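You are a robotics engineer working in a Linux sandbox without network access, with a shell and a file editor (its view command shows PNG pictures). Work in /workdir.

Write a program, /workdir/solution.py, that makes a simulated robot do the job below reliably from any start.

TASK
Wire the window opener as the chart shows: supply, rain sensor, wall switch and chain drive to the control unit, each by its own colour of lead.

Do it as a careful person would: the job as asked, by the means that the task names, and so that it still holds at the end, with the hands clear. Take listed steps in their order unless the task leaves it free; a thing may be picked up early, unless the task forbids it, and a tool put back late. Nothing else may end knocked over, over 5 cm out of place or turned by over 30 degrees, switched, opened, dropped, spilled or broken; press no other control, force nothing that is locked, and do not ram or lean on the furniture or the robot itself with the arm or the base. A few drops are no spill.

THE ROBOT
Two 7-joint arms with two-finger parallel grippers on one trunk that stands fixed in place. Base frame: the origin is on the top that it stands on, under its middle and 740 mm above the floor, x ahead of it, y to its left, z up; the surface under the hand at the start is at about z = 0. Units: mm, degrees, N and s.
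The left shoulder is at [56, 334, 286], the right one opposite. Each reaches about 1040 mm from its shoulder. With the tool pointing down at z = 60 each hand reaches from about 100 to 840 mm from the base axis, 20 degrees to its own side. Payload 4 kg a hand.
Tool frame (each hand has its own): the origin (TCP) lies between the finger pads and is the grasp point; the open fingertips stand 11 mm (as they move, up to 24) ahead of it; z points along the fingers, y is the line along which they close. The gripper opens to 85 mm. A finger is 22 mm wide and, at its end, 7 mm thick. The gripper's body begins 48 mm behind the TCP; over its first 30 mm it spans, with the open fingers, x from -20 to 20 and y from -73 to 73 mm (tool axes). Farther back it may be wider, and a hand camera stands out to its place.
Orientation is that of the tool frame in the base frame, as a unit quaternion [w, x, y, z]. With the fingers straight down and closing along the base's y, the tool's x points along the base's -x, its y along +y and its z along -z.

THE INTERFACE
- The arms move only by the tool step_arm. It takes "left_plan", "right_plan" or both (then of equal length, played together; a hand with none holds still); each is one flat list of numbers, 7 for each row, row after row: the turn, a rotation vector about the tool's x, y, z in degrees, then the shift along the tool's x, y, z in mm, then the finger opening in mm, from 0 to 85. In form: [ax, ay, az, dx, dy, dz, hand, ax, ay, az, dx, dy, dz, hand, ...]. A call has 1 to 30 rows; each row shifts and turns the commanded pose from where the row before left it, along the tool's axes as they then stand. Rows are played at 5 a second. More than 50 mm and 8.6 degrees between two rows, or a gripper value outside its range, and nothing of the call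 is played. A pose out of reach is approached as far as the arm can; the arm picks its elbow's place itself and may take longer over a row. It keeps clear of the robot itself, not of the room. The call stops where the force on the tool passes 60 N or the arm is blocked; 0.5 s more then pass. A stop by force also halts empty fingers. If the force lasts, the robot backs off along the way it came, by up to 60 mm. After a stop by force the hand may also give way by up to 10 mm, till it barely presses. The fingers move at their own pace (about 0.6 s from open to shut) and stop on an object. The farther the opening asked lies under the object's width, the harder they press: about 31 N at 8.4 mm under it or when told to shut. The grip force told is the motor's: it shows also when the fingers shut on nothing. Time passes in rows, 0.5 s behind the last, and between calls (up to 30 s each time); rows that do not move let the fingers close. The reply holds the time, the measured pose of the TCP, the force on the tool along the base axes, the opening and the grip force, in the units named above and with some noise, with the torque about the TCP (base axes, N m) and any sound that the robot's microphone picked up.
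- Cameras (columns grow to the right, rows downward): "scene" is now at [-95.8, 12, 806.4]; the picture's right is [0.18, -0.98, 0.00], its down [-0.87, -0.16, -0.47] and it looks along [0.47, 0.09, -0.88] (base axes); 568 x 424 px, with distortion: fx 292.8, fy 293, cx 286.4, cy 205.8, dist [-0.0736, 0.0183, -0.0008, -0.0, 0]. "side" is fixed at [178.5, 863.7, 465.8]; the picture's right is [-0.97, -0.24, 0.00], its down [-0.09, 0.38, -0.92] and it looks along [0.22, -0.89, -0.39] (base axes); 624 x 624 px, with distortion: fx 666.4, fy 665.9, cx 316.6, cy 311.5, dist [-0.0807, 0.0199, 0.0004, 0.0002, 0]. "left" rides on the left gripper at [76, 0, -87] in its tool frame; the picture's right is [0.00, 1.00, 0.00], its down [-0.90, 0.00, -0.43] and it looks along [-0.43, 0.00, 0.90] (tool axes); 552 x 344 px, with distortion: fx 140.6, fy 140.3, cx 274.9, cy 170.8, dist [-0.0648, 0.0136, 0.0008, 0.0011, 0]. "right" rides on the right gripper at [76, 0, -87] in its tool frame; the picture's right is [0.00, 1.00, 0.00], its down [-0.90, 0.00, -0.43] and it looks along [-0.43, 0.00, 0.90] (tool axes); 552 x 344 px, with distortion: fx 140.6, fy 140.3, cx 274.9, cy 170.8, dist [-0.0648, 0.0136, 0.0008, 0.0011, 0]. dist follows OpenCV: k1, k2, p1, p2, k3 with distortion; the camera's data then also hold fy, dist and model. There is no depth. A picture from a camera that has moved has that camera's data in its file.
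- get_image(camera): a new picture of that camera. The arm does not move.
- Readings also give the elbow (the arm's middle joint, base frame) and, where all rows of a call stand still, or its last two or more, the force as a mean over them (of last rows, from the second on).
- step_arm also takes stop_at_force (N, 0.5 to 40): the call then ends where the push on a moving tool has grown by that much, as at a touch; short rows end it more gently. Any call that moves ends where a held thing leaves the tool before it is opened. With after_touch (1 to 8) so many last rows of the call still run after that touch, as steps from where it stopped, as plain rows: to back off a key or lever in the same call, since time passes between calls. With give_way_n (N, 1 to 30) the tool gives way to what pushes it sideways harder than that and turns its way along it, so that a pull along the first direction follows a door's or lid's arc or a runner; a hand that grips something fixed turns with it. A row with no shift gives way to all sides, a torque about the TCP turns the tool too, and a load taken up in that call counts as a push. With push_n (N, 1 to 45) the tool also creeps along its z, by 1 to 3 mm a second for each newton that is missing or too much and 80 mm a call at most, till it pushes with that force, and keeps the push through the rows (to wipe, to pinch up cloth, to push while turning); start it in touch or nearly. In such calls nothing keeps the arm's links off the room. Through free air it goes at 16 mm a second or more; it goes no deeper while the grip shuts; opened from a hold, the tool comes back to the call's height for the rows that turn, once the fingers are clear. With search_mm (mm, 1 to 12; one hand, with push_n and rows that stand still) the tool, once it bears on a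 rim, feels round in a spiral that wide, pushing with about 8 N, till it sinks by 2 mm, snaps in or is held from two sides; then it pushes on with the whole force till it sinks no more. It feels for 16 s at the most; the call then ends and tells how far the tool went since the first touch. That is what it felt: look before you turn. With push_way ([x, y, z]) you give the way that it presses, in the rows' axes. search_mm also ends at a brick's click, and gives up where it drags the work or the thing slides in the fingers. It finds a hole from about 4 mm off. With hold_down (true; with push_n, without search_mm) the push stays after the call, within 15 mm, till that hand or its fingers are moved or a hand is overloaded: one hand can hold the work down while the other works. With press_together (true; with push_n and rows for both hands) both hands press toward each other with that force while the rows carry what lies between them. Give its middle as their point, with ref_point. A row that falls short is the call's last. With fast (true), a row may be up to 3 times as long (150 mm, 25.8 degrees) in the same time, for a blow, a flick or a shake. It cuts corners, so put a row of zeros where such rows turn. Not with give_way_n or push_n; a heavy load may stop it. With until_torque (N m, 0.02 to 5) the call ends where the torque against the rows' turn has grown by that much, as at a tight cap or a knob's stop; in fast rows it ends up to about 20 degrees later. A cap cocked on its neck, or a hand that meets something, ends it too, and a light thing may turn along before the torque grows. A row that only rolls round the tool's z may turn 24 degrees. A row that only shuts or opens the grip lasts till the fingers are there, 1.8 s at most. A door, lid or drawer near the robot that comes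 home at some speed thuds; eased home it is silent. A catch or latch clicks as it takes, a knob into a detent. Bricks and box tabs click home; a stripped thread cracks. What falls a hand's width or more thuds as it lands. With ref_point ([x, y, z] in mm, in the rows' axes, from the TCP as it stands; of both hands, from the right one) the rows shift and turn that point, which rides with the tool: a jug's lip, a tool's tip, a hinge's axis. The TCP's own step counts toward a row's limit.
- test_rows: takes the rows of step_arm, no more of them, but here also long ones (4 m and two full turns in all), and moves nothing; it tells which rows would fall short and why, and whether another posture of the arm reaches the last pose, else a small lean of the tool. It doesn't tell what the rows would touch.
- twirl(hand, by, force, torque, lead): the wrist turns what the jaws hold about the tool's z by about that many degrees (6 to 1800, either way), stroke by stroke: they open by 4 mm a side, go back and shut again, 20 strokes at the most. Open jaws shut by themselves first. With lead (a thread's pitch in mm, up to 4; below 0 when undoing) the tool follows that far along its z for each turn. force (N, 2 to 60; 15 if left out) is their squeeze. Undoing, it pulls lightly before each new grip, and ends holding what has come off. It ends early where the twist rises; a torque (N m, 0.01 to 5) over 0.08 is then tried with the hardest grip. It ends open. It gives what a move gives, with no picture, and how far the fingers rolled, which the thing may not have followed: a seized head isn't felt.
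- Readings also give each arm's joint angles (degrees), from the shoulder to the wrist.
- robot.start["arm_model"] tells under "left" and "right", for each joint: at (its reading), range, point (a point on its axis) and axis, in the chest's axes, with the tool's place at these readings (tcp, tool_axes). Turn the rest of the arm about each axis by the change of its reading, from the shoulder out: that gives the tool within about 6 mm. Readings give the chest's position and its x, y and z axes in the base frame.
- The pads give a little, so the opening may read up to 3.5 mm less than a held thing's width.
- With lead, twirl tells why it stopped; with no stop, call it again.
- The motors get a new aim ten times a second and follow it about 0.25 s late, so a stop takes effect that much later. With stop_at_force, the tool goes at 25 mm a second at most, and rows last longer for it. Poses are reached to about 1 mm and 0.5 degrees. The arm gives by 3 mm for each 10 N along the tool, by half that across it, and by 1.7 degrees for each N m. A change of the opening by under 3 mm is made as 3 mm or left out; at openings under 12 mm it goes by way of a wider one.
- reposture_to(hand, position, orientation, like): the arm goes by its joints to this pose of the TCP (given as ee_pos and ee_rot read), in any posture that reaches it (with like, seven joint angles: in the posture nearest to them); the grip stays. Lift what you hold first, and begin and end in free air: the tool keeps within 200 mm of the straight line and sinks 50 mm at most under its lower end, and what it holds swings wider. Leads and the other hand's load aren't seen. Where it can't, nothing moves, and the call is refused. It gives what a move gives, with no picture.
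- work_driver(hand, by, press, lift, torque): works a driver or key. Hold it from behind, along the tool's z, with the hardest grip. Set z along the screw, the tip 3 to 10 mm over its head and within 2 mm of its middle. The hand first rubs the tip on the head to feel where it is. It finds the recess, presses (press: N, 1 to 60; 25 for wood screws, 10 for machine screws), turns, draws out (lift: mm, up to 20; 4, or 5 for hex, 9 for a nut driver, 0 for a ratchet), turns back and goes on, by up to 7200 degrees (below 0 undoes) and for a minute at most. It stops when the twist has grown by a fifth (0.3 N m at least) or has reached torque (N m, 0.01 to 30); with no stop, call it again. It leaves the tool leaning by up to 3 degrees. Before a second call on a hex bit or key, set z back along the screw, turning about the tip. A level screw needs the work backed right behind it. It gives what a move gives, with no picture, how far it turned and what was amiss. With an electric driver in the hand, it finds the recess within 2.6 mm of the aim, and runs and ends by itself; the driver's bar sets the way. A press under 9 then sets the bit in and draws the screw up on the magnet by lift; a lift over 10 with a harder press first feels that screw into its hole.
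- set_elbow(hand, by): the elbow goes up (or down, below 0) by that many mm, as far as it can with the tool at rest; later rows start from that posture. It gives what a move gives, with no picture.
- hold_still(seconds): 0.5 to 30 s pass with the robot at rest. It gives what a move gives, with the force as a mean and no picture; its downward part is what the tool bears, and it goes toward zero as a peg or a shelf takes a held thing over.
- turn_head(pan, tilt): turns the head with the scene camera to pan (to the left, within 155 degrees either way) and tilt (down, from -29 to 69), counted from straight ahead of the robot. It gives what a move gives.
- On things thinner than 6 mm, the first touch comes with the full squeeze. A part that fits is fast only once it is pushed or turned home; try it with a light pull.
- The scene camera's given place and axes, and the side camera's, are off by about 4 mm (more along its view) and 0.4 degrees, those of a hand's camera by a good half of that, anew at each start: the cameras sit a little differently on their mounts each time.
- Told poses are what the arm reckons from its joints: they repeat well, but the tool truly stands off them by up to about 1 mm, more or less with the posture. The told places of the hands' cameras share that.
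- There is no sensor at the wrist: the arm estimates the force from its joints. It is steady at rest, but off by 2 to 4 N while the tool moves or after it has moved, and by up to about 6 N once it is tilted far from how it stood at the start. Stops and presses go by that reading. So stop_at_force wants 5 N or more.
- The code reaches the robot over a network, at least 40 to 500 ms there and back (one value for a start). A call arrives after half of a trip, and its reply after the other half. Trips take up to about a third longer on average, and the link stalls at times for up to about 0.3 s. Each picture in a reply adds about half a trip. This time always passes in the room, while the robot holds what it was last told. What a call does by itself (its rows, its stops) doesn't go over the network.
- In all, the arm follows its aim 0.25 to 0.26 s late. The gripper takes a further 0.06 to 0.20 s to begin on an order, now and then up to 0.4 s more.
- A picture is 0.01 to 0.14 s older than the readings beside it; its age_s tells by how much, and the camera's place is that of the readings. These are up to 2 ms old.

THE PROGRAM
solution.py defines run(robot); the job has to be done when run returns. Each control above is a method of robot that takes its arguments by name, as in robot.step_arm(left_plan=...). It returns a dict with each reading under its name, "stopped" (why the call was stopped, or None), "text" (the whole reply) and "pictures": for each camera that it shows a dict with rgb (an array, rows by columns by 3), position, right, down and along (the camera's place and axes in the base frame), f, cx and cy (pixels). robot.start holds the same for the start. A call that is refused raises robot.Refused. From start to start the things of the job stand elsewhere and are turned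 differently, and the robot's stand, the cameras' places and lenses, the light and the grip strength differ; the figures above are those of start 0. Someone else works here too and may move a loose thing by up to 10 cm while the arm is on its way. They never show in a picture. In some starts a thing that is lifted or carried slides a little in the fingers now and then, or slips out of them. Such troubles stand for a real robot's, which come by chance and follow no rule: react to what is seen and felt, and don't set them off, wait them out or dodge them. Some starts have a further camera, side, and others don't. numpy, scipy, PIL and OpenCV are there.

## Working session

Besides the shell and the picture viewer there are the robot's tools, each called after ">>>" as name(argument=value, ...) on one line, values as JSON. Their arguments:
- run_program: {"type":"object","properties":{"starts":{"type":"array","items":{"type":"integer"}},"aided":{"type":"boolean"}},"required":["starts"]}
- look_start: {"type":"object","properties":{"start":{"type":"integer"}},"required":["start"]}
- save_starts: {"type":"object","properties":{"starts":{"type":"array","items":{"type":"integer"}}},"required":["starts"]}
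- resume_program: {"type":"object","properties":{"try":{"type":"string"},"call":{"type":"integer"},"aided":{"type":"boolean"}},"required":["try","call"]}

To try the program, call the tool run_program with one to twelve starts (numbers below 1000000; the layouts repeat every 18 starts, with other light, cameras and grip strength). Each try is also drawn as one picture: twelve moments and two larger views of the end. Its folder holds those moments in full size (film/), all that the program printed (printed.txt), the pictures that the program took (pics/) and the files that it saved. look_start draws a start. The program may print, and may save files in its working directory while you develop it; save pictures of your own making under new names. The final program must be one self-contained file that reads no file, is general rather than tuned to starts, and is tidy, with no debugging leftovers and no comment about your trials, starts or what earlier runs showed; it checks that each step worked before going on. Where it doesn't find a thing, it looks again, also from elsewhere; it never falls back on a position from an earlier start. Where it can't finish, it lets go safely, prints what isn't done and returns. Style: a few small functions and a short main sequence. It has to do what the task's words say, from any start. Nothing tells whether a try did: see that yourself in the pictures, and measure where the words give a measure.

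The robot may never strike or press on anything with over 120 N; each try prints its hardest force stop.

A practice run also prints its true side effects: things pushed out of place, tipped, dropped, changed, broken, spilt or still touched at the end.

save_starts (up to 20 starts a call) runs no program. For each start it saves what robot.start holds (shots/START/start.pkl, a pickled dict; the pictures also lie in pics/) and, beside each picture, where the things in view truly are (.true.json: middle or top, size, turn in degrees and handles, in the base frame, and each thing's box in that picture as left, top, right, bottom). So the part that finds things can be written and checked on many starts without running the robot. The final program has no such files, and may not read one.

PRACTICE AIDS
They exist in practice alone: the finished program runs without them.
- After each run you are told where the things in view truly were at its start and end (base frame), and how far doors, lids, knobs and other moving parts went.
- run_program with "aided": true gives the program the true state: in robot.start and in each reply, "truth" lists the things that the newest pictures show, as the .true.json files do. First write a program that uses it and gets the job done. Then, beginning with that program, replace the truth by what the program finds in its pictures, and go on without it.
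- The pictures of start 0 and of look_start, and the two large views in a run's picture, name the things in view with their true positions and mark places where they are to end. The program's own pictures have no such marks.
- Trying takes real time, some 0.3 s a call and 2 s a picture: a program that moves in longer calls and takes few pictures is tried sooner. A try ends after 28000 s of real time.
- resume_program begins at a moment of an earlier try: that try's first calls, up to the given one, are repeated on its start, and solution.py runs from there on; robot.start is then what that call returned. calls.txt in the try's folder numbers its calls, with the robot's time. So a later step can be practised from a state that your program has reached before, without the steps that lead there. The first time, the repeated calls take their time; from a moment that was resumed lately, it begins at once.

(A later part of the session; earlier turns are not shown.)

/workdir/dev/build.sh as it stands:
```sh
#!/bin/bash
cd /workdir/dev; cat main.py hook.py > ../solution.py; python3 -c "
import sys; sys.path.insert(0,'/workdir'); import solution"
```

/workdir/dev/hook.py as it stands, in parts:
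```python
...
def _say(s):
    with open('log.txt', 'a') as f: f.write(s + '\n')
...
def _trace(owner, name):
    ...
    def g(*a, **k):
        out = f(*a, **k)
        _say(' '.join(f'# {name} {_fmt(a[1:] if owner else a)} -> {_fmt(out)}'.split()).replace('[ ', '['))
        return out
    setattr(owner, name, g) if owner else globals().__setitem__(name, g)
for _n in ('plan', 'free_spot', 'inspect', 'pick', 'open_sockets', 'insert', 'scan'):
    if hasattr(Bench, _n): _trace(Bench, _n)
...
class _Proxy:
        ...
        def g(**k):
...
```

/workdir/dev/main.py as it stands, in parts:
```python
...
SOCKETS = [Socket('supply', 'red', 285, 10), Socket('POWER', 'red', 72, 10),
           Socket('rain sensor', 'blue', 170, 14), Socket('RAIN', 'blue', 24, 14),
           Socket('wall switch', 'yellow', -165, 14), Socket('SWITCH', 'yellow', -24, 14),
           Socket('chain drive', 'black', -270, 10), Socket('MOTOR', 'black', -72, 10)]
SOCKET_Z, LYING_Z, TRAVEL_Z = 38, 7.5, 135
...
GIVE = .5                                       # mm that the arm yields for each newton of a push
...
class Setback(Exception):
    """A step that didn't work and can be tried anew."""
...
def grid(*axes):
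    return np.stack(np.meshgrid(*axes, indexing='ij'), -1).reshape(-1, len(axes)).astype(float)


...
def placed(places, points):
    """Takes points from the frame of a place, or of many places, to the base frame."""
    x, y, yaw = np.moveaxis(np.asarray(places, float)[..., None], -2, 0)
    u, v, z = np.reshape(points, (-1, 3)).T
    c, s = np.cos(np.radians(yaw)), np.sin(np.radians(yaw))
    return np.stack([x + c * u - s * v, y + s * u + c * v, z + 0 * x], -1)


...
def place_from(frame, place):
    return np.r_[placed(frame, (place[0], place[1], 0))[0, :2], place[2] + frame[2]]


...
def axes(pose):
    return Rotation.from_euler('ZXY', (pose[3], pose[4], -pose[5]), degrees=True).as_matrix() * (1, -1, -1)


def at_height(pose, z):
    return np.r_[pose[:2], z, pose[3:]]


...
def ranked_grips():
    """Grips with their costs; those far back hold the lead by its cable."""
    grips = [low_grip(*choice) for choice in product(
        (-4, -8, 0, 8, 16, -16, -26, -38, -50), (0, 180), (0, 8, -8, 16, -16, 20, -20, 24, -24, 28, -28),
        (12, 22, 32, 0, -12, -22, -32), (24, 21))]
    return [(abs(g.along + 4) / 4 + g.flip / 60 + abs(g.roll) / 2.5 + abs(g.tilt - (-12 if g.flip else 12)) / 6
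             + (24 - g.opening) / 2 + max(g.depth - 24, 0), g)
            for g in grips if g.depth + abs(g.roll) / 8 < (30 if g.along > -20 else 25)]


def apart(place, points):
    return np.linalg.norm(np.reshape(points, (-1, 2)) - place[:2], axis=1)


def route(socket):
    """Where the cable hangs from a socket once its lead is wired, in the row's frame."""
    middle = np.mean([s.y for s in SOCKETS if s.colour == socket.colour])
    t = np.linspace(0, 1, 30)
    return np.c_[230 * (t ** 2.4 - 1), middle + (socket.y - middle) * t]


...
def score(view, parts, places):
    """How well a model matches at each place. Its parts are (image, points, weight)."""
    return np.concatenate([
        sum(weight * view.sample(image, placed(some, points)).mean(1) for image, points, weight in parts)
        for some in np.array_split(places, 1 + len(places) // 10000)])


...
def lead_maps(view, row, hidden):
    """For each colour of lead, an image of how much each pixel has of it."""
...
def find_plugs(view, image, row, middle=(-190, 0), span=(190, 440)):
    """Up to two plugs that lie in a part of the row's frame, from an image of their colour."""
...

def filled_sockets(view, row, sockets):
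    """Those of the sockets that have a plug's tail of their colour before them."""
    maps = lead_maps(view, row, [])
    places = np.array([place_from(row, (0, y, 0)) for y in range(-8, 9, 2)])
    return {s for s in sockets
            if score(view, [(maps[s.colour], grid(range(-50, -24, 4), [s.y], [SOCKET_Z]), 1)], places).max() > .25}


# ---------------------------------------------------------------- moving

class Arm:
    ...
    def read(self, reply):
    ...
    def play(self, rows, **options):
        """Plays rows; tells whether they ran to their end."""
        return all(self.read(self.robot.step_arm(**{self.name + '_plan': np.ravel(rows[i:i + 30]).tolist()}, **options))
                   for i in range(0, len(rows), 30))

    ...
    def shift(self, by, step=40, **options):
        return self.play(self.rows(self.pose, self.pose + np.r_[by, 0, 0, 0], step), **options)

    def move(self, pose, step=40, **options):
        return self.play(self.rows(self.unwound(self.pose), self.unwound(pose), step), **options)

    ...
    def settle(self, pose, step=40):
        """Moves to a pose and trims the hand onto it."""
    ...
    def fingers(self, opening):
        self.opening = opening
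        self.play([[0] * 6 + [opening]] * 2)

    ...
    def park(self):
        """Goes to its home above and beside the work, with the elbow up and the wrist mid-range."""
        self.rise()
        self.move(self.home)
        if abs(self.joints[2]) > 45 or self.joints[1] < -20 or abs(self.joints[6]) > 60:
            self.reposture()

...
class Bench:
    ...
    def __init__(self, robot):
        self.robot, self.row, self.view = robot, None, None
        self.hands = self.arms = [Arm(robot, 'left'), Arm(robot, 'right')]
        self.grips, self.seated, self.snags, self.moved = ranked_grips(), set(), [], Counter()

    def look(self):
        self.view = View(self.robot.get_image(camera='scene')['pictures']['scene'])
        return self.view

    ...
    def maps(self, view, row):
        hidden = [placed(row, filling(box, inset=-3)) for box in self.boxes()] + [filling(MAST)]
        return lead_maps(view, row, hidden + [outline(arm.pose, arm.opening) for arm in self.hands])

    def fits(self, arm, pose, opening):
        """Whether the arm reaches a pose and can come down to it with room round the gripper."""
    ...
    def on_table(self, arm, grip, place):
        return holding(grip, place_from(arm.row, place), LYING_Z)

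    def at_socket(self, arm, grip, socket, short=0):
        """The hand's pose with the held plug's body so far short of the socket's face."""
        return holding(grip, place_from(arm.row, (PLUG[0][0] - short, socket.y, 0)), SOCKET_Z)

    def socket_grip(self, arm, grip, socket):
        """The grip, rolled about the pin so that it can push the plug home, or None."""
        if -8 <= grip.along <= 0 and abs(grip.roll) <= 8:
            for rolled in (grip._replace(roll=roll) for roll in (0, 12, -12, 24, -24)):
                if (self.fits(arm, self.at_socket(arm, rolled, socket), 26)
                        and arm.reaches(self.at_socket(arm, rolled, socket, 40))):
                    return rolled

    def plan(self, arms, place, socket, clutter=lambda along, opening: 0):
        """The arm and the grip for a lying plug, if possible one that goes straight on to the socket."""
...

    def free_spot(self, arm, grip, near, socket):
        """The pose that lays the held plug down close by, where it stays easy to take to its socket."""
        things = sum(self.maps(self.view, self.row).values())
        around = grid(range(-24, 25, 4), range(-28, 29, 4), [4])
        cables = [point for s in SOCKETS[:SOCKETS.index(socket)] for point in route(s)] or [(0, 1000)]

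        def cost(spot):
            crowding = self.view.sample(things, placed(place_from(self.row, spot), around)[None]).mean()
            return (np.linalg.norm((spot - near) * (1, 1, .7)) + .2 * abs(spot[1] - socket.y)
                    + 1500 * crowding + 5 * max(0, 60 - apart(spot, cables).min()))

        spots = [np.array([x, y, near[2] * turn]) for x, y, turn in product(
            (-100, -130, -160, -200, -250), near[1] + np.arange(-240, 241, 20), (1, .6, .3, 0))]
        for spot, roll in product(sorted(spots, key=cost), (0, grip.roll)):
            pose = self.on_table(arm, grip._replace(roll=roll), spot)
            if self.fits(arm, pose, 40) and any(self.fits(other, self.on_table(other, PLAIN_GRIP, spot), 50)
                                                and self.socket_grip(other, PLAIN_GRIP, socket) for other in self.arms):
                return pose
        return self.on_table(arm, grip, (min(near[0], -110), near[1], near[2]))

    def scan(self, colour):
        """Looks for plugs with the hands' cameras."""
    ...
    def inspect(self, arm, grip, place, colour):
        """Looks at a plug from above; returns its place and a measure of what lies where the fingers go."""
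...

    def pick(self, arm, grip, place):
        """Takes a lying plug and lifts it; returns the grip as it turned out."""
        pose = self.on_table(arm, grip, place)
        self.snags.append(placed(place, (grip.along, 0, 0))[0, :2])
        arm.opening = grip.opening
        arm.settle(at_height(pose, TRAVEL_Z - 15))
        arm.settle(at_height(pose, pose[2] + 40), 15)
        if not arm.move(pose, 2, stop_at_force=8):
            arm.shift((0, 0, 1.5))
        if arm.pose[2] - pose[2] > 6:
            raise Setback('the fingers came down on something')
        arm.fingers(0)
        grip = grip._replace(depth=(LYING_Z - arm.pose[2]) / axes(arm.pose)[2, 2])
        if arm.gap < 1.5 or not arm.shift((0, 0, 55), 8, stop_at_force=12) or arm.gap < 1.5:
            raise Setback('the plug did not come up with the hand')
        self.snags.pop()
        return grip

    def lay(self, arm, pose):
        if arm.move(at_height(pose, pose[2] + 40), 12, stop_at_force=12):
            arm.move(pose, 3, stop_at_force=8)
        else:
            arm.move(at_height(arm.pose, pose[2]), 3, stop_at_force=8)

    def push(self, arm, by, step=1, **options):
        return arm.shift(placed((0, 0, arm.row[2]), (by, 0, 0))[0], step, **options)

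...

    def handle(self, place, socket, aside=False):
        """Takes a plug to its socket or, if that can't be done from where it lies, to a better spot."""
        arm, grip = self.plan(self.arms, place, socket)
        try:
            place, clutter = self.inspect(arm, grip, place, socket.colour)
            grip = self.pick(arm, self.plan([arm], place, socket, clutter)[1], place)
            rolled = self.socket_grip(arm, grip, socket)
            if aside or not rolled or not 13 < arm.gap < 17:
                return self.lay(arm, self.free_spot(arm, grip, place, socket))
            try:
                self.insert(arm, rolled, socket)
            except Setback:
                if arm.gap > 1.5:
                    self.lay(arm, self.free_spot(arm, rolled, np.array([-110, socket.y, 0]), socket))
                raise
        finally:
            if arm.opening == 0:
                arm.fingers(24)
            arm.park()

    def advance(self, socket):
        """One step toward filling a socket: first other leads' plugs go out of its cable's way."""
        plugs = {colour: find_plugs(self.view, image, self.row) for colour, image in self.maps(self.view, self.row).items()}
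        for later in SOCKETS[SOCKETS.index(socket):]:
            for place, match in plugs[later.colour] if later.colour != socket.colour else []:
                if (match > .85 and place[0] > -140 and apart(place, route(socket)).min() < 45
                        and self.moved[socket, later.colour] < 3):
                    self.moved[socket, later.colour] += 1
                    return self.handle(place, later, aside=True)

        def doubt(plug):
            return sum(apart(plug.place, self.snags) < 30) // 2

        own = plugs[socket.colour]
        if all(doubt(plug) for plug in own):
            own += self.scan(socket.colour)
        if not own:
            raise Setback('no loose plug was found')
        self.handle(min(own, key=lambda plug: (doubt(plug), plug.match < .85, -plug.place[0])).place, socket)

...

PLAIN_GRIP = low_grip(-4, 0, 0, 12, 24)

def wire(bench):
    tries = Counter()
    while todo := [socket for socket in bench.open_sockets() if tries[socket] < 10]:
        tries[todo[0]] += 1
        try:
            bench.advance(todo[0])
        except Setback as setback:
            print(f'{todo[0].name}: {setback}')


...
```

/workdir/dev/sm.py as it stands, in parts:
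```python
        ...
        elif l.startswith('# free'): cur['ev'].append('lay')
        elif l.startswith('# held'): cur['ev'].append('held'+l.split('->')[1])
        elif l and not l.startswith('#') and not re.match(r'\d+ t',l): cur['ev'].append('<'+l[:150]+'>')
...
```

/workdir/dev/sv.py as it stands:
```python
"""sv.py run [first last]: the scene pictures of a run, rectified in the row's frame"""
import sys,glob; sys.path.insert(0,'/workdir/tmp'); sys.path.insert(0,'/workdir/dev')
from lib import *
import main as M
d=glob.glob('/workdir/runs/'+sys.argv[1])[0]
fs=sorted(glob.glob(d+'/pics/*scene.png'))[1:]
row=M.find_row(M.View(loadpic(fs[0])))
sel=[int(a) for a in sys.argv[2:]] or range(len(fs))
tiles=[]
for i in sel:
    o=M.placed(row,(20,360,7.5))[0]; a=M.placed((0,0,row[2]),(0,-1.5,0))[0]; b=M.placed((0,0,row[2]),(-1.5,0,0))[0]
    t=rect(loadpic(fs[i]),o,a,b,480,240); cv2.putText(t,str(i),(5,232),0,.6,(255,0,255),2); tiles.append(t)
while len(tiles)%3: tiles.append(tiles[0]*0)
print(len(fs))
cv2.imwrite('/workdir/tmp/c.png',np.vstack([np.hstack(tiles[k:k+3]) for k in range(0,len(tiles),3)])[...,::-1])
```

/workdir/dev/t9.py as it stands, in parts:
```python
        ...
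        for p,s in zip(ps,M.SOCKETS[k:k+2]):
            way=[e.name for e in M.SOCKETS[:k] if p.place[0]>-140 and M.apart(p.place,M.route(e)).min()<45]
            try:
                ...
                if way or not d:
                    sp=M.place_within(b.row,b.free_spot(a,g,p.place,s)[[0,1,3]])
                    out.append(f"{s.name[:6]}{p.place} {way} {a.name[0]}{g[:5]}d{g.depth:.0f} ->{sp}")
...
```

View /workdir/tmp/c.png

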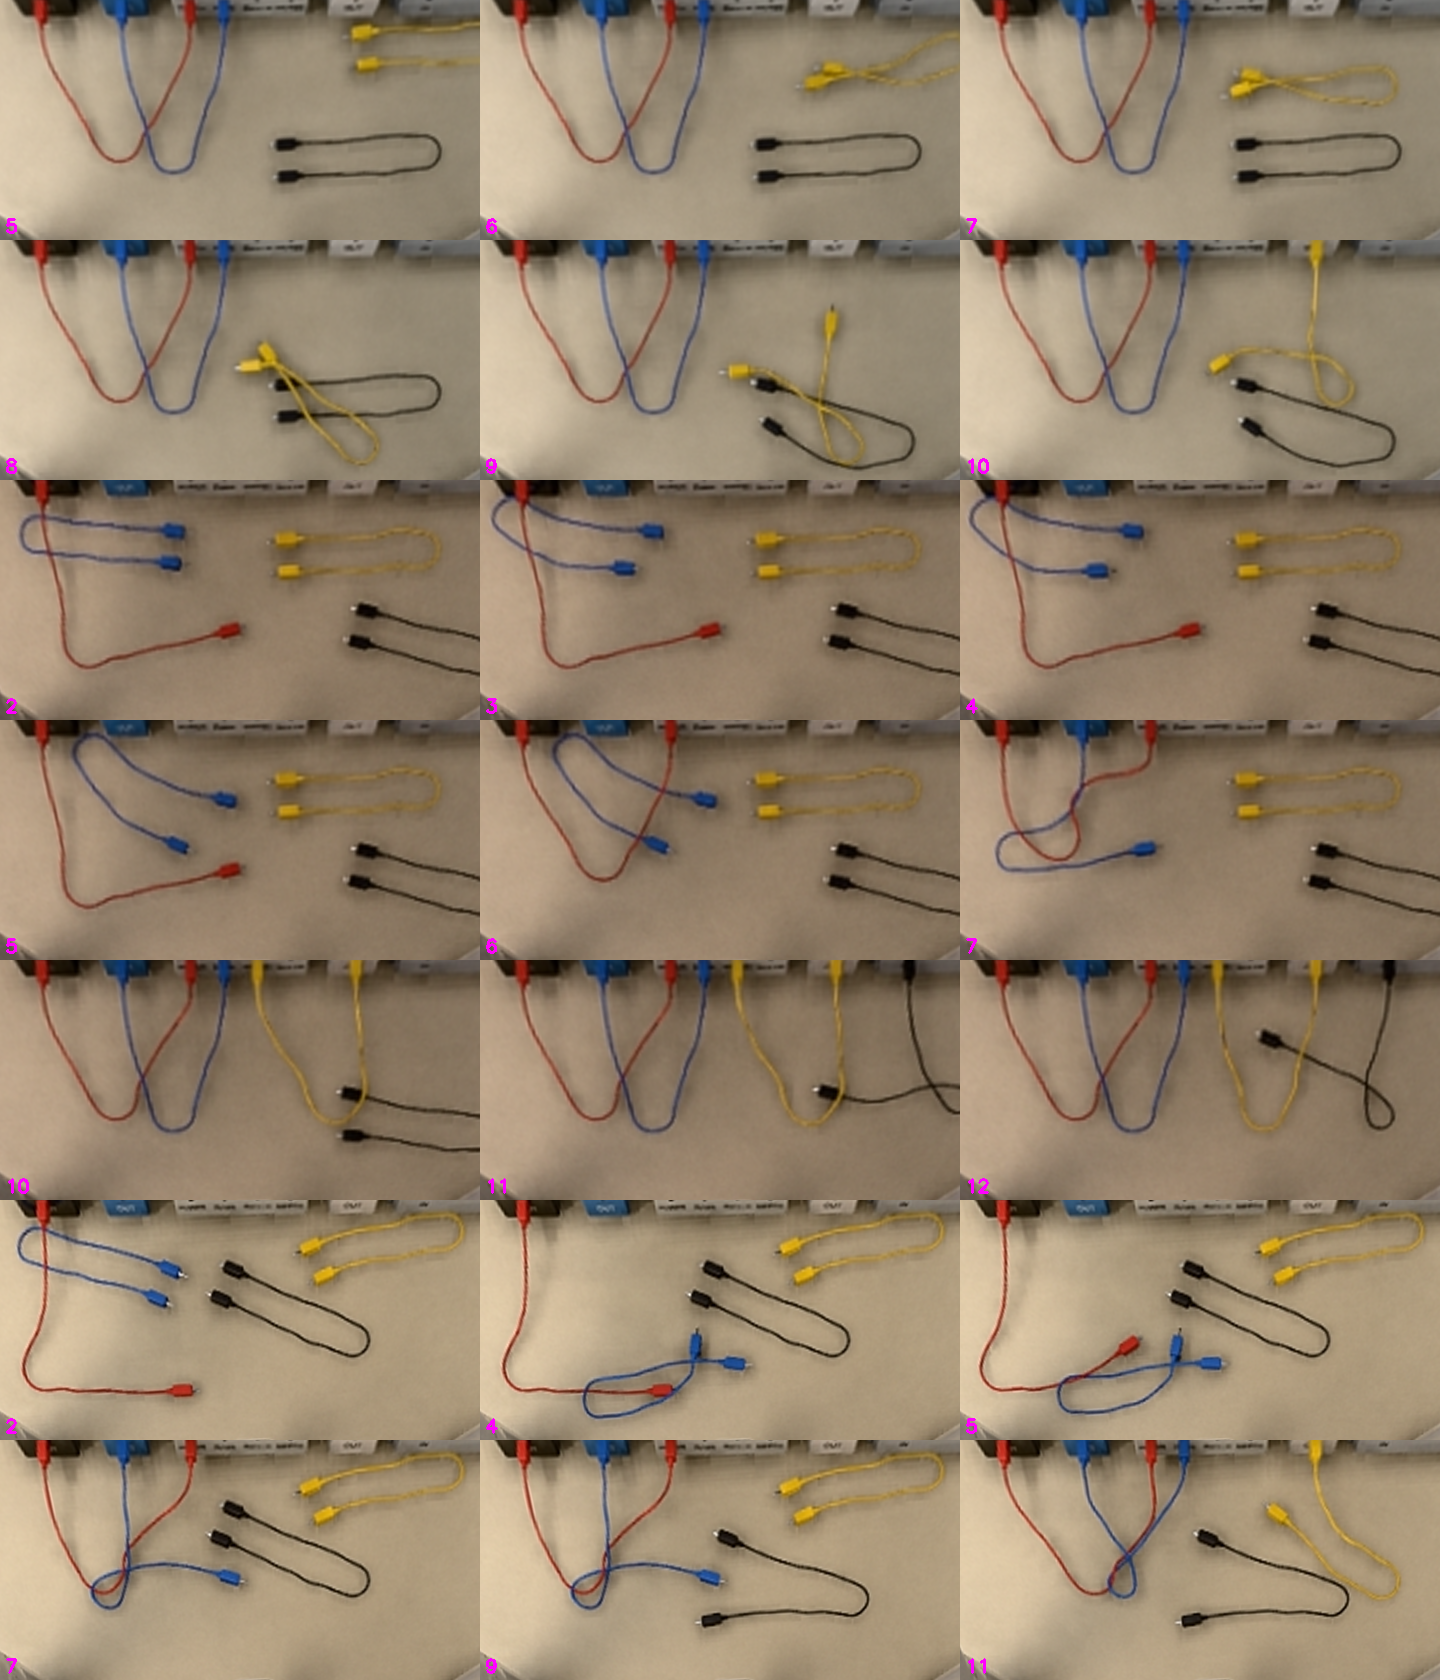

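```bash
cd /workdir/dev; cp main.py main_v2.py; python3 - <<'E'
s=open('main.py').read()
def rep(a,b):
    global s
    assert s.count(a)==1,a
    s=s.replace(a,b)
def between(a,b,new):
    global s
    i=s.index(a); j=s.index(b,i)
    s=s[:i]+new+s[j:]
between('def filled_sockets','# ---------------------------------------------------------------- moving','''def looks_empty(view, row, socket):
    """Whether a socket has no plug of its colour standing out from it."""
    parts = [(lead_maps(view, row, [])[socket.colour], grid(range(-44, -14, 4), [socket.y], [SOCKET_Z]), 1)]
    return score(view, parts, np.array([place_from(row, (0, y, 0)) for y in range(-8, 9, 2)])).max() < .25


''')
rep("""             + (24 - g.opening) / 2 + max(g.depth - 24, 0), g)""","""             + (24 - g.opening) / 2 + max(g.depth - 24, 0) + 8 * (g.along < -30), g)""")
rep("""        self.robot, self.row, self.view = robot, None, None
""","""        self.robot, self.row, self.view, self.plugs, self.laid = robot, None, None, {}, {}
""")
rep("""        cables = [point for s in SOCKETS[:SOCKETS.index(socket)] for point in route(s)] or [(0, 1000)]
""","""        cables = [point for s in SOCKETS[:SOCKETS.index(socket)] for point in route(s)]
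        others = [plug.place[:2] for plugs in self.plugs.values() for plug in plugs if apart(plug.place, origin[:2]) > 12]
""")
rep("""                    + 1500 * crowding + 5 * max(0, 60 - apart(spot, cables).min()))
""","""                    + 1500 * crowding + 10 * (60 - apart(spot, cables).min(initial=60))
                    + 6 * (70 - apart(spot, others).min(initial=70)))
""")
rep("    def free_spot(self, arm, grip, near, socket):","    def free_spot(self, arm, grip, origin, near, socket):")
rep("""                                                and self.socket_grip(other, PLAIN_GRIP, socket) for other in self.arms):
                return pose
""","""                                                and self.socket_grip(other, PLAIN_GRIP, socket) for other in self.arms):
                self.laid[socket] = spot
                return pose
""")
between("    def pick(self","    def lay(",'''    def pick(self, arm, grip, place, covered):
        """Takes a lying plug and lifts it, drawing it back first if its nose is covered; returns the grip as it turned out."""
        pose = self.on_table(arm, grip, place)
        self.snags.append(placed(place, (grip.along, 0, 0))[0, :2])
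        arm.opening = grip.opening
        arm.settle(at_height(pose, TRAVEL_Z - 15))
        arm.settle(at_height(pose, pose[2] + 40), 15)
        if not arm.move(pose, 2, stop_at_force=8):
            arm.shift((0, 0, 1.5))
        if arm.pose[2] - pose[2] > 6:
            raise Setback('the fingers came down on something')
        arm.fingers(0)
        drawn = self.on_table(arm, grip._replace(along=grip.along - 35), place)
        grip = grip._replace(depth=(LYING_Z - arm.pose[2]) / axes(arm.pose)[2, 2])
        if covered and self.fits(arm, drawn, 20):
            arm.move(at_height(drawn, arm.pose[2] + 6), 5, stop_at_force=10)
        if arm.gap < 1.5 or not arm.shift((0, 0, 55), 8, stop_at_force=12) or arm.gap < 1.5:
            raise Setback('the plug did not come up with the hand')
        self.snags.pop()
        return grip

''')
between("    def push(self","    def handle(",'''    def press(self, arm, home, ahead, rest):
        """Pushes on, keeping the hand square against the load, till the plug snaps home or will go no farther."""
        for _ in range(14):
            load = (rest - arm.force) @ ahead
            if arm.snapped or load > 46 or (arm.pose - home)[:3] @ ahead > 4:
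                break
            arm.move(np.r_[arm.pose[:3] + 4 * ahead, home[3:]], 1)
        arm.move(np.r_[arm.pose[:3] - GIVE * max(load, 0) * ahead, arm.pose[3:]], 3)

    def insert(self, arm, grip, socket):
        """Carries the held plug to its socket and pushes it in till it snaps home."""
        ready, home = self.at_socket(arm, grip, socket, socket.pin + 5), self.at_socket(arm, grip, socket)
        before = self.at_socket(arm, grip, socket, socket.pin + 25)
        if not (arm.move(at_height(before, before[2] + 25), 12, stop_at_force=15) and arm.move(before, 10) and 13 < arm.gap < 17):
            raise Setback('the plug slipped or its lead caught')
        arm.settle(ready, 10)
        ahead, rest, arm.snapped = placed((0, 0, arm.row[2]), (1, 0, 0))[0], arm.force, False
        arm.shift((socket.pin + 8) * ahead, 1, stop_at_force=12)
        if not arm.snapped and (home - arm.pose)[:3] @ ahead > socket.pin / 2 + 3:
            arm.play([[0] * 6 + [0]] * 5, push_n=14, search_mm=6, push_way=(ahead @ axes(arm.pose)).tolist())
        if not arm.snapped and (home - arm.pose)[:3] @ ahead < socket.pin - 1:
            self.press(arm, home, ahead, rest)
            if not arm.snapped and (home - arm.pose)[:3] @ ahead < 3:
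                # The plug has slid in the fingers: they take it anew behind its shoulder.
                grip = grip._replace(along=-25)
                arm.fingers(22)
                arm.settle(self.at_socket(arm, grip, socket, 8), 5)
                arm.fingers(0)
                self.press(arm, self.at_socket(arm, grip, socket), ahead, arm.force)
        if not arm.snapped:
            arm.shift(-(socket.pin + 20) * ahead, 3)
            raise Setback('the plug did not snap in')
        self.seated.add(socket)

''')
between("    def handle(","PLAIN_GRIP = ",'''    def handle(self, seen, socket, aside=False):
        """Takes a plug to its socket or, if that can't be done from where it lies, to a better spot."""
        arm, grip = self.plan(self.arms, seen, socket)
        try:
            place, clutter = self.inspect(arm, grip, seen, socket.colour)
            _, grip = self.plan([arm], place, socket, clutter)
            grip = self.pick(arm, grip, place, covered=grip.along <= 0 and clutter(14, 21) > 7)
            rolled = self.socket_grip(arm, grip, socket)
            if aside or not rolled or not 13 < arm.gap < 17:
                return self.lay(arm, self.free_spot(arm, grip, seen, place, socket))
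            try:
                self.insert(arm, rolled, socket)
            except Setback:
                if arm.gap > 1.5:
                    self.lay(arm, self.free_spot(arm, rolled, seen, np.array([-110, socket.y, 0]), socket))
                raise
        finally:
            if arm.opening == 0:
                arm.fingers(24)
            arm.park()

    def advance(self, socket):
        """One step toward filling a socket: first the later leads' plugs go out of its cable's way."""
        for later in SOCKETS[SOCKETS.index(socket) // 2 * 2 + 2::2]:
            for place, match in self.plugs[later.colour]:
                if match > .85 and place[0] > -135 and apart(place, route(socket)).min() < 40 and self.moved[socket, later] < 3:
                    self.moved[socket, later] += 1
                    laid = dict(self.laid)
                    self.handle(place, later, aside=True)
                    self.laid = laid
                    return

        def doubt(plug):
            return sum(apart(plug.place, self.snags) < 30) // 2

        plugs, wanted = self.plugs[socket.colour], self.laid.get(socket)
        if all(doubt(plug) for plug in plugs):
            plugs = plugs + self.scan(socket.colour)
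        if not plugs:
            raise Setback('no loose plug was found')
        self.handle(min(plugs, key=lambda plug: (doubt(plug), plug.match < .8, -plug.place[0] if wanted is None
                                                 else apart(plug.place, wanted[:2]))).place, socket)

    def open_sockets(self):
        """Takes stock. A socket is open again if it looks empty and a plug too many lies about."""
        view = self.look()
        self.plugs = {colour: find_plugs(view, image, self.row) for colour, image in self.maps(view, self.row).items()}
        for socket in list(self.seated):
            count = sum(plug.match > .9 for plug in self.plugs[socket.colour]) + sum(s.colour == socket.colour for s in self.seated)
            if count > 2 and looks_empty(view, self.row, socket):
                self.seated.remove(socket)
        return [socket for socket in SOCKETS if socket not in self.seated]


''')
rep("tries[socket] < 10","tries[socket] < 12")
open('main.py','w').write(s)
h=open('hook.py').read()
h=h.replace("""        out = f(*a, **k)
""","""        out = f(*a, **k)
        if name == 'inspect': _say('# clutter ' + ' '.join(f'{al}:{out[1](al, 24):.0f}/{out[1](al, 21):.0f}' for al in (16, 8, 0, -4, -8, -16, -26, -38, -50)))
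        if name == 'pick' and k.get('covered'): _say('# covered')
""").replace("'insert', 'scan')","'insert', 'scan', 'press')")
open('hook.py','w').write(h)
m=open('sm.py').read().replace("        elif l.startswith('# held')","        elif l.startswith('# covered'): cur['ev'].append('drawn')\n        elif l.startswith('# press'): cur['ev'].append('press')\n        elif l.startswith('# scan'): cur['ev'].append('SCAN')\n        elif l.startswith('# held')")
open('sm.py','w').write(m)
E
sed -i 's/b.free_spot(a,g,p.place,s)/b.free_spot(a,g,p.place,p.place,s)/; s/^    out=\[\]/    out=[]; b.plugs=P/; s/min()<45/min()<40/' t9.py; python3 t9.py | cut -c1-330; ./build.sh
```

```text
1140
0 0.8s rain s[-35. 166. -90.] [] l(-4, 0, 16, 0, 21)d22 ->[-130. 330. -90.] | wall s[-66. 17. 123.] ['RAIN'] r(-4, 0, -8, 12, 24)d22 ->[-125. -90. 123.]
1 0.6s rain s[-41. -0. -85.] [] l(-4, 0, 16, 12, 24)d25 ->[-139. 33. 0.]
2 0.3s rain s[-56. 97. -95.] ['POWER'] l(-8, 0, 0, 12, 24)d20 ->[-129. 189. -95.] | RAIN[-103. 102. -95.] ['POWER'] l(-4, 0, 0, 12, 24)d20 ->[-99. 10. -95.]
3 0.6s wall s[ -48. -148. 103.] [] r(-4, 0, -8, -12, 24)d22 ->[-100. -88. 103.]
4 0.3s rain s[ -84. 114. -127.] ['POWER'] l(-4, 0, 0, 12, 24)d20 ->[ -95. 41. -127.] | RAIN[-122. 142. -124.] ['POWER'] l(-4, 0, 0, 12, 24)d20 ->[ -96. 29. -124.]
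5 0.1s 
6 0.0s 
7 0.5s rain s[ -85. 104. -114.] ['POWER'] l(-4, 0, 0, 12, 24)d20 ->[-197. 32. -114.] | RAIN[-129. 124. -115.] ['POWER'] l(-4, 0, 0, 12, 24)d20 ->[-197. 31. -115.] | chain [-85. 11. 66.] ['RAIN'] r(-4, 0, 0, 12, 24)d20 ->[-253. -16. 66.] | MOTOR[-129. 30. 66.] ['RAIN'] r(-4, 0, 0, 12, 24)d20 ->[-253. 2. 66.]
8 0.9s wall s[ -30. -182. 95.] [] r(0, 0, -20, 12, 21)d26 ->[-100. -127. 95.]
9 0.7s rain s[-39. 60. -79.] ['POWER'] l(-4, 0, 16, 12, 24)d25 ->[-102. -11. -79.]
10 0.3s rain s[-54. 77. -98.] ['POWER'] l(-4, 0, 8, 12, 24)d22 ->[-129. 186. -98.] | RAIN[-101. 85. -99.] ['POWER'] l(-4, 0, 0, 12, 24)d20 ->[-159. 53. -99.]
11 0.3s rain s[-66. 108. -55.] ['POWER'] l(-4, 0, 0, 12, 24)d20 ->[-135. 15. -55.] | RAIN[-106. 75. -58.] ['POWER'] l(-4, 0, 0, 12, 24)d20 ->[-137. 39. -35.]
12 0.0s 
13 0.2s rain s[-106. 121. -69.] ['POWER'] l(-4, 0, 0, 12, 24)d20 ->[-103. 189. -69.]
14 1.5s rain s[-37. 166. -76.] [] l(-26, 0, 0, 22, 24)d21 ->[-108. 59. -76.] | wall s[ -30. -165. 83.] [] l(-4, 0, -20, 12, 24)d26 ->[-101. -95. 83.]
15 0.3s rain s[-50. 98. -69.] ['POWER'] l(-4, 0, 0, 12, 24)d20 ->[-103. -14. -69.] | RAIN[-95. 82. -69.] ['POWER'] l(-4, 0, 0, 12, 24)d20 ->[-103. 29. -69.]
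16 0.3s rain s[ -66. 102. -120.] ['POWER'] l(-4, 0, 8, 12, 24)d22 ->[ -96. 29. -120.] | RAIN[-108. 126. -120.] ['POWER'] l(-4, 0, 0, 12, 24)d20 ->[ -96. 33. -120.]
17 0.1s 
```

```bash
cd /workdir/dev; python3 - <<'E'
s=open('main.py').read()
def rep(a,b):
    global s
    assert s.count(a)==1,a
    s=s.replace(a,b)
rep("6 * (70 - apart(spot, others).min(initial=70))","8 * (58 - apart(spot, others).min(initial=58))")
rep("""                    laid = dict(self.laid)
                    self.handle(place, later, aside=True)
                    self.laid = laid
                    return
""","""                    return self.handle(place, later, aside=True)
""")
open('main.py','w').write(s)
E
python3 t9.py | cut -c1-230 | egrep '^(0|1|2|8|14|15) '; ./build.sh
```

```text
0 0.8s rain s[-35. 166. -90.] [] l(-4, 0, 16, 0, 21)d22 ->[-132. 189. -54.] | wall s[-66. 17. 123.] ['RAIN'] r(-4, 0, -8, 12, 24)d22 ->[-125. -70. 123.]
1 0.6s rain s[-41. -0. -85.] [] l(-4, 0, 16, 12, 24)d25 ->[-139. 33. 0.]
2 0.3s rain s[-56. 97. -95.] ['POWER'] l(-8, 0, 0, 12, 24)d20 ->[-99. 29. -95.] | RAIN[-103. 102. -95.] ['POWER'] l(-4, 0, 0, 12, 24)d20 ->[-99. 30. -95.]
8 1.0s wall s[ -30. -182. 95.] [] r(0, 0, -20, 12, 21)d26 ->[-100. -127. 95.]
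14 1.4s rain s[-37. 166. -76.] [] l(-26, 0, 0, 22, 24)d21 ->[-108. 59. -76.] | wall s[ -30. -165. 83.] [] l(-4, 0, -20, 12, 24)d26 ->[-101. -115. 83.]
15 0.3s rain s[-50. 98. -69.] ['POWER'] l(-4, 0, 0, 12, 24)d20 ->[-103. 26. -69.] | RAIN[-95. 82. -69.] ['POWER'] l(-4, 0, 0, 12, 24)d20 ->[-103. 29. -69.]
```

>>> run_program(starts=[0,1,9,15,14], aided=true)

```text
start 0: the program ran to its end; ended at 1038 s after 581 calls; force stops 0; side effects: none; picture: runs/011_start0/film.png
truly, at the start (base frame, mm): red lead middle [286.0, 201.0, 3.0]; red plug middle [210.0, 95.0, 8.0], turned 67.0 degrees; red plug middle [251.0, 71.0, 8.0], turned 65.0 degrees; blue lead middle [382.0, 362.0, 3.0]; blue plug middle [359.0, 228.0, 8.0], turned -72.0 degrees; blue plug middle [407.0, 229.0, 8.0], turned -99.0 degrees; yellow lead middle [399.0, -51.0, 3.0]; yellow plug middle [334.0, 60.0, 8.0], turned -76.0 degrees; yellow plug middle [375.0, 85.0, 8.0], turned 30.0 degrees; black lead middle [187.0, -174.0, 3.0]; black plug middle [176.0, -41.0, 8.0], turned -116.0 degrees; black plug middle [223.0, -46.0, 8.0], turned -93.0 degrees
truly, at the end (base frame, mm): red lead middle [304.0, 240.0, 18.0]; red plug middle [423.0, 137.0, 38.0], turned -145.0 degrees; red plug middle [424.0, 350.0, 38.0], turned 96.0 degrees; blue lead middle [330.0, 313.0, 9.0]; blue plug middle [427.0, 235.0, 38.0], turned 170.0 degrees; blue plug middle [408.0, 227.0, 8.0], turned -41.0 degrees; yellow lead middle [325.0, -83.0, 18.0]; yellow plug middle [427.0, 41.0, 38.0], turned -85.0 degrees; yellow plug middle [427.0, -100.0, 38.0], turned 45.0 degrees; black lead middle [304.0, -104.0, 16.0]; black plug middle [425.0, -7.0, 38.0], turned -28.0 degrees;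 black plug middle [424.0, -205.0, 37.0], turned 13.0 degrees
rain sensor: the plug is not where it was seen
rain sensor: the plug is not where it was seen
RAIN: the plug is not where it was seen
RAIN: the plug is not where it was seen
RAIN: the plug is not where it was seen
RAIN: the plug is not where it was seen
RAIN: the plug is not where it was seen
RAIN: the plug is not where it was seen
RAIN: the plug is not where it was seen
RAIN: the plug is not where it was seen
RAIN: the plug is not where it was seen
RAIN: the plug is not where it was seen
RAIN: the plug is not where it was seen
not done: the blue lead is not plugged into RAIN

start 1: the program ran to its end; ended at 536 s after 264 calls; force stops 0; side effects: none; picture: runs/011_start1/film.png
truly, at the start (base frame, mm): red lead middle [204.0, 280.0, 3.0]; red plug middle [188.0, 148.0, 8.0], turned -90.0 degrees; red plug middle [236.0, 151.0, 8.0], turned -85.0 degrees; blue lead middle [365.0, 247.0, 3.0]; blue plug middle [351.0, 113.0, 8.0], turned 45.0 degrees; blue plug middle [399.0, 116.0, 8.0], turned -95.0 degrees; yellow lead middle [307.0, -92.0, 3.0]; yellow plug middle [305.0, 46.0, 8.0], turned -167.0 degrees; yellow plug middle [351.0, 31.0, 8.0], turned -94.0 degrees; black lead middle [243.0, -167.0, 3.0]; black plug middle [232.0, -35.0, 8.0], turned -116.0 degrees; black plug middle [279.0, -39.0, 8.0], turned -91.0 degrees
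truly, at the end (base frame, mm): red lead middle [306.0, 293.0, 17.0]; red plug middle [425.0, 187.0, 38.0], turned -105.0 degrees; red plug middle [425.0, 400.0, 38.0], turned -92.0 degrees; blue lead middle [299.0, 218.0, 17.0]; blue plug middle [426.0, 139.0, 37.0], turned -161.0 degrees; blue plug middle [427.0, 285.0, 38.0], turned -91.0 degrees; yellow lead middle [324.0, -35.0, 19.0]; yellow plug middle [426.0, 91.0, 38.0], turned 42.0 degrees; yellow plug middle [427.0, -50.0, 38.0], turned 65.0 degrees; black lead middle [304.0, -56.0, 17.0]; black plug middle [425.0, 43.0, 38.0], turned 28.0 degrees; black plug middle [425.0, -155.0, 38.0], turned 61.0 degrees

start 9: the program ran to its end; ended at 618 s after 315 calls; force stops 0; side effects: none; picture: runs/011_start9/film.png
truly, at the start (base frame, mm): red lead middle [284.0, 124.0, 4.0]; red plug middle [207.0, 13.0, 8.0], turned 123.0 degrees; red plug middle [253.0, -3.0, 8.0], turned -130.0 degrees; blue lead middle [343.0, 191.0, 4.0]; blue plug middle [354.0, 52.0, 8.0], turned 42.0 degrees; blue plug middle [398.0, 74.0, 8.0], turned -29.0 degrees; yellow lead middle [324.0, -218.0, 3.0]; yellow plug middle [336.0, -83.0, 8.0], turned -106.0 degrees; yellow plug middle [383.0, -96.0, 8.0], turned -101.0 degrees; black lead middle [200.0, -258.0, 3.0]; black plug middle [238.0, -131.0, 8.0], turned -137.0 degrees; black plug middle [281.0, -153.0, 8.0], turned -114.0 degrees
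truly, at the end (base frame, mm): red lead middle [369.0, 214.0, 28.0]; red plug middle [424.0, 87.0, 37.0], turned 172.0 degrees; red plug middle [423.0, 300.0, 38.0], turned -90.0 degrees; blue lead middle [378.0, 167.0, 20.0]; blue plug middle [427.0, 39.0, 38.0], turned 147.0 degrees; blue plug middle [427.0, 185.0, 38.0], turned 7.0 degrees; yellow lead middle [301.0, -93.0, 15.0]; yellow plug middle [427.0, -9.0, 38.0], turned 46.0 degrees; yellow plug middle [427.0, -150.0, 38.0], turned 46.0 degrees; black lead middle [321.0, -157.0, 19.0]; black plug middle [425.0, -255.0, 38.0], turned -12.0 degrees; black plug middle [425.0, -57.0, 38.0], turned -4.0 degrees

start 15: the program ran to its end; ended at 1181 s after 535 calls; force stops 0; side effects: none; picture: runs/011_start15/film.png
truly, at the start (base frame, mm): red lead middle [188.0, 260.0, 3.0]; red plug middle [167.0, 129.0, 8.0], turned -92.0 degrees; red plug middle [215.0, 130.0, 8.0], turned -87.0 degrees; blue lead middle [321.0, 279.0, 3.0]; blue plug middle [346.0, 146.0, 8.0], turned -52.0 degrees; blue plug middle [391.0, 163.0, 8.0], turned -79.0 degrees; yellow lead middle [364.0, -263.0, 3.0]; yellow plug middle [355.0, -128.0, 8.0], turned -100.0 degrees; yellow plug middle [403.0, -133.0, 8.0], turned -92.0 degrees; black lead middle [304.0, -56.0, 3.0]; black plug middle [242.0, 56.0, 8.0], turned -79.0 degrees; black plug middle [284.0, 79.0, 8.0], turned 104.0 degrees
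truly, at the end (base frame, mm): red lead middle [306.0, 244.0, 16.0]; red plug middle [425.0, 137.0, 38.0], turned 175.0 degrees; red plug middle [424.0, 350.0, 37.0], turned -97.0 degrees; blue lead middle [311.0, 176.0, 26.0]; blue plug middle [427.0, 235.0, 38.0], turned -90.0 degrees; blue plug middle [426.0, 89.0, 38.0], turned 163.0 degrees; yellow lead middle [303.0, -51.0, 15.0]; yellow plug middle [427.0, 41.0, 38.0], turned 8.0 degrees; yellow plug middle [427.0, -100.0, 38.0], turned 78.0 degrees; black lead middle [304.0, -100.0, 19.0]; black plug middle [425.0, -7.0, 38.0], turned 96.0 degrees; black plug middle [425.0, -205.0, 38.0], turned 9.0 degrees
rain sensor: the fingers came down on something
rain sensor: the plug did not come up with the hand
rain sensor: the fingers came down on something
rain sensor: the plug did not come up with the hand
SWITCH: the fingers came down on something

start 14: the program ran to its end; ended at 652 s after 309 calls; force stops 0; side effects: none; picture: runs/011_start14/film.png
truly, at the start (base frame, mm): red lead middle [229.0, 299.0, 3.0]; red plug middle [233.0, 166.0, 8.0], turned -81.0 degrees; red plug middle [280.0, 177.0, 8.0], turned -76.0 degrees; blue lead middle [349.0, 306.0, 3.0]; blue plug middle [356.0, 171.0, 8.0], turned -59.0 degrees; blue plug middle [402.0, 182.0, 8.0], turned -86.0 degrees; yellow lead middle [359.0, -277.0, 3.0]; yellow plug middle [361.0, -142.0, 8.0], turned -101.0 degrees; yellow plug middle [408.0, -151.0, 8.0], turned -96.0 degrees; black lead middle [258.0, -156.0, 3.0]; black plug middle [225.0, -27.0, 8.0], turned -107.0 degrees; black plug middle [273.0, -24.0, 8.0], turned -83.0 degrees; tape roll middle [670.0, -520.0, 20.0], turned -90.0 degrees
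truly, at the end (base frame, mm): red lead middle [308.0, 177.0, 19.0]; red plug middle [425.0, 87.0, 38.0], turned -153.0 degrees; red plug middle [425.0, 300.0, 38.0], turned -130.0 degrees; blue lead middle [303.0, 133.0, 16.0]; blue plug middle [427.0, 39.0, 38.0], turned 176.0 degrees; blue plug middle [427.0, 185.0, 38.0], turned -179.0 degrees; yellow lead middle [306.0, -105.0, 20.0]; yellow plug middle [427.0, -9.0, 38.0], turned 55.0 degrees; yellow plug middle [427.0, -150.0, 38.0], turned 59.0 degrees; black lead middle [304.0, -151.0, 18.0]; black plug middle [425.0, -57.0, 38.0], turned 16.0 degrees; black plug middle [425.0, -255.0, 38.0], turned 24.0 degrees
wall switch: the plug did not come up with the hand
MOTOR: no hand can get at the plug
MOTOR: no hand can get at the plug
```

```bash
cd /workdir/dev; python3 sm.py '011_*' | cut -c1-170 | grep -v "^ *(\[" ; python3 sv.py 011_start0 1 2 3 4 5 6 7 8 9;  cp ../tmp/c.png ../tmp/c1.png; python3 sv.py 011_start15 2 3 4 5 6 7 8 9 10 11 12 13;  python3 -c "
import cv2,numpy as np
cv2.imwrite('/workdir/tmp/c.png',np.vstack([cv2.imread('/workdir/tmp/c%s.png'%k) for k in ('1','')]))"
```

```text
== 011_start0
  53 supply l [-188    6 -119] -4,0,r0,t12,o24 in[ 5  0 19] mv1 g15.2/14.8 F16 snap press
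  76 POWER  r [-214   90  -84] -4,180,r0,t-12,o24 in[-3  0 19] mv2 g14.8/14.8 F11 snap press
  97  <rain sensor: the plug is not where it was seen>
 102  <rain sensor: the plug is not where it was seen>
 107 rain s l [-80 166 -89] -4,0,r0,t12,o24 in[ 6  1 20] mv1 g14.8/14.8 F21 search snap press
 141 wall s r [-62  17 122] -4,0,r-8,t12,o24 in[ 8  0 23] mv1 g15.6/15.6 F2 lay
 157  SCAN <RAIN: the plug is not where it was seen>
 186  SCAN <RAIN: the plug is not where it was seen>
 215  SCAN <RAIN: the plug is not where it was seen>
 245  SCAN <RAIN: the plug is not where it was seen>
 274  SCAN <RAIN: the plug is not where it was seen>
 304  SCAN <RAIN: the plug is not where it was seen>
 333  SCAN <RAIN: the plug is not where it was seen>
 363  SCAN <RAIN: the plug is not where it was seen>
 392  SCAN <RAIN: the plug is not where it was seen>
 422  SCAN <RAIN: the plug is not where it was seen>
 451  SCAN <RAIN: the plug is not where it was seen>
 481 wall s r [-131  -61  139] -4,0,r0,t12,o24 in[ 7  0 20] mv1 g15.2/14.8 F19 snap press
 506 SWITCH l [ -90 -116   64] -4,0,r0,t12,o24 in[ 5  0 21] mv1 g14.8/14.8 F16 snap press
 529 chain  r [-215 -109   99] -4,0,r0,t12,o24 in[ 6  1 22] mv9 g15.2/14.8 F38 drawn search snap press
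 558 MOTOR  l [-264 -108   86] -4,180,r0,t-12,o24 in[-5  0 20] mv1 g14.8/15.2 F15 snap press
 581  <not done: the blue lead is not plugged into RAIN>
== 011_start1
  47 supply r [-204   36  -87] -4,180,r0,t-12,o24 in[-4  0 20] mv1 g15.3/15.3 F17 snap press
  71 POWER  r [-252   34  -86] -4,180,r0,t-12,o24 in[-4  0 20] mv1 g14.7/15.3 F19 snap press
  95 rain s l [-40   3 -87] -16,0,r16,t12,o24 in[18  2 28] mv1 g15.9/15.9 F3 lay
 114 rain s l [-148  -23  -79] -4,0,r0,t12,o24 in[ 6  0 20] mv1 g14.7/14.7 F12 snap press
 142 RAIN   r [-114   41  -44] -4,0,r0,t12,o24 in[ 6  0 21] mv1 g14.7/14.7 F31 snap press
 168 wall s r [-89 -86  72] -4,0,r0,t12,o24 in[ 6  0 20] mv1 g14.7/14.7 F16 snap press
 191 SWITCH l [-135  -72   74] -4,0,r0,t12,o24 in[ 6 -1 21] mv1 g14.7/14.7 F11 snap
 210 chain  r [-160 -154   84] 0,0,r0,t12,o24 in[-1  0 20] mv1 g15.3/14.7 F12 snap press
 236 MOTOR  r [-202 -148   79] -4,0,r0,t12,o24 in[ 4  0 19] mv1 g15.3/15.3 F16 snap press
 264  
== 011_start14
  53 supply r [-159  161  -77] -4,0,r0,t12,o24 in[ 3  0 19] mv1 g14.7/15.2 F19 snap press
  77 POWER  r [-206  151  -77] -4,180,r0,t-12,o24 in[-4 -1 21] mv2 g14.7/14.7 F24 snap press
 102 rain s r [-36 167 -76] -4,0,r16,t12,o24 in[ 3  1 26] mv1 g16.1/16.1 F2 lay
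 118 rain s l [-132  169 -102] -4,0,r0,t12,o24 in[ 5  0 20] mv1 g15.2/14.7 F14 snap press
 144 RAIN   l [-80 137 -39] -4,0,r0,t12,o24 in[ 6 -1 20] mv1 g14.7/14.7 F20 snap press
 168 wall s l [ -32 -168   78] -50,0,r-8,t12,o24 g0.5/0.5 F1 <wall switch: the plug did not come up with the hand>
 184 wall s l [ -36 -202   81] -26,0,r-16,t0,o24 in[28  0 23] mv1 g8.7/8.7 F6 drawn lay
 204 wall s r [-102 -102   84] -4,0,r0,t12,o24 in[ 7  0 20] mv1 g14.7/14.7 F23 snap press
 230 SWITCH r [ -70 -129   52] -4,0,r0,t12,o24 in[ 7  0 20] mv1 g15.2/15.2 F19 snap press
 257 chain  r [-166  -39   93] 0,0,r0,t12,o21 in[ 1  0 19] mv1 g15.2/14.7 F25 snap press
 282  <MOTOR: no hand can get at the plug>
 283  <MOTOR: no hand can get at the plug>
 284 MOTOR  r [-214  -47   81] -4,0,r0,t12,o24 in[ 6  0 20] mv1 g15.2/14.7 F20 snap press
 309  
== 011_start15
  53 supply r [-225   65  -89] -4,180,r0,t-12,o24 in[-4  0 20] mv1 g14.8/15.1 F30 snap press
  80 rain s l [-94  83 -70] -4,0,r0,t12,o24 in[ 5  0 20] mv1 g14.8/14.8 F3 lay
  98 rain s l [-48 100 -70] -4,0,r0,t12,o24 in[ 5  0 20] mv2 g15.1/14.8 F4 lay thud
 115 POWER  r [-274   67  -90] -4,180,r0,t-12,o24 in[-4  0 21] mv1 g14.8/15.1 F19 snap press
 141 rain s l [-76  -2  76] -4,0,r0,t12,o24 <rain sensor: the fingers came down on something>
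 153 rain s l [-76  -2  75] -38,0,r0,t12,o24 g0.0/0.0 F2 <rain sensor: the plug did not come up with the hand>
 168 rain s l [-96   4 117] -4,180,r0,t-12,o24 <rain sensor: the fingers came down on something>
 180 rain s l [-78   0  73] -50,0,r0,t12,o24 g0.0/0.0 F3 SCAN <rain sensor: the plug did not come up with the hand>
 219 rain s l [-96   4 178] -50,0,r0,t0,o24 in[33  1 17] mv3 g3.6/3.6 F5 drawn lay
 239 rain s r [-72 196 175] -4,0,r0,t12,o24 drawn lay
 257 rain s r [-130  174  174] 16,0,r0,t12,o24 lay
 273 rain s r [-98 192 172] 16,0,r0,t12,o24 lay
 289 rain s r [-125  174 -179] 16,0,r0,t12,o24 lay
 305 rain s r [-100  193  178] -4,0,r0,t12,o24 lay
 321 rain s r [-98 154 175] -4,0,r0,t12,o24 in[ 7  0 22] mv1 g15.1/15.1 F20 drawn snap press
 351 chain  r [-114   30   99] -4,0,r0,t12,o24 in[ 4  0 20] mv1 g14.8/14.8 F2 drawn lay
 368 RAIN   l [-58   3 -49] -4,0,r0,t12,o24 in[ 5  0 20] mv1 g14.8/14.8 F16 snap press
 391 wall s r [ -37 -201   84] 0,0,r-8,t12,o24 in[ 3  0 23] mv1 g15.1/15.1 F19 snap press
 416 SWITCH l [ -48 -145   21] -16,0,r0,t12,o24 <SWITCH: the fingers came down on something>
 430 SWITCH l [ -48 -145   20] -26,0,r0,t12,o24 in[33 -1 28] mv1 g7.3/7.3 F3 lay
 446 SWITCH l [-94 -81  28] -4,0,r0,t12,o24 in[ 6  0 20] mv2 g14.8/14.8 F15 snap press
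 473 chain  r [-249   10  109] -4,0,r0,t12,o24 in[ 3  0 20] mv1 g14.8/14.8 F16 snap press
 494 MOTOR  r [-210  -75   67] 16,0,r0,t12,o24 in[-22   2  15] mv0 g15.7/15.1 F3 lay
 511 MOTOR  r [-247  -24  104] -4,0,r0,t12,o24 in[ 6  0 20] mv1 g14.8/14.8 F16 snap press
 535  
== 011_start9
  53 supply l [-186  -18 -118] -4,0,r0,t12,o24 in[ 4  0 20] mv1 g14.8/15.1 F15 snap press
  77 rain s l [-41  64 -84] -8,0,r16,t12,o24 in[11  0 27] mv1 g15.7/15.1 F2 lay
  95 POWER  l [-227    2 -122] -4,0,r0,t12,o24 in[ 3  0 20] mv1 g14.8/15.1 F14 snap press
 119 rain s l [-112  -11 -143] 16,0,r0,t12,o24 in[-18   0  12] mv1 g15.1/15.1 F2 lay
 135 rain s l [-156   14 -138] -4,0,r0,t12,o24 in[ 6  0 21] mv1 g14.8/14.8 F18 search snap press
 161 RAIN   l [-84  48 -92] -8,0,r0,t22,o24 in[ 7  0 24] mv1 g14.8/14.8 F19 snap press
 190 wall s r [ -57 -113   75] -4,0,r0,t12,o24 in[ 6  0 20] mv1 g15.1/14.8 F13 snap press
 212 SWITCH r [-103 -100   62] -4,0,r0,t12,o24 in[ 7  0 20] mv1 g14.8/14.8 F17 snap press
 237 chain  l [-201 -145   64] 16,0,r0,t12,o24 in[-17   0  16] mv0 g15.1/15.1 F2 lay
 253 chain  l [-126 -213   32] -4,0,r0,t12,o24 in[ 3  0 21] mv1 g15.1/14.8 F17 snap press
 275 MOTOR  l [-159 -168   63] -26,0,r0,t12,o24 in[24  0 24] mv1 g14.8/14.8 F3 drawn lay
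 292 MOTOR  l [-225 -250  113] -4,180,r0,t-12,o24 in[-5  0 20] mv2 g15.1/14.8 F16 snap press
 315  
23
26
```

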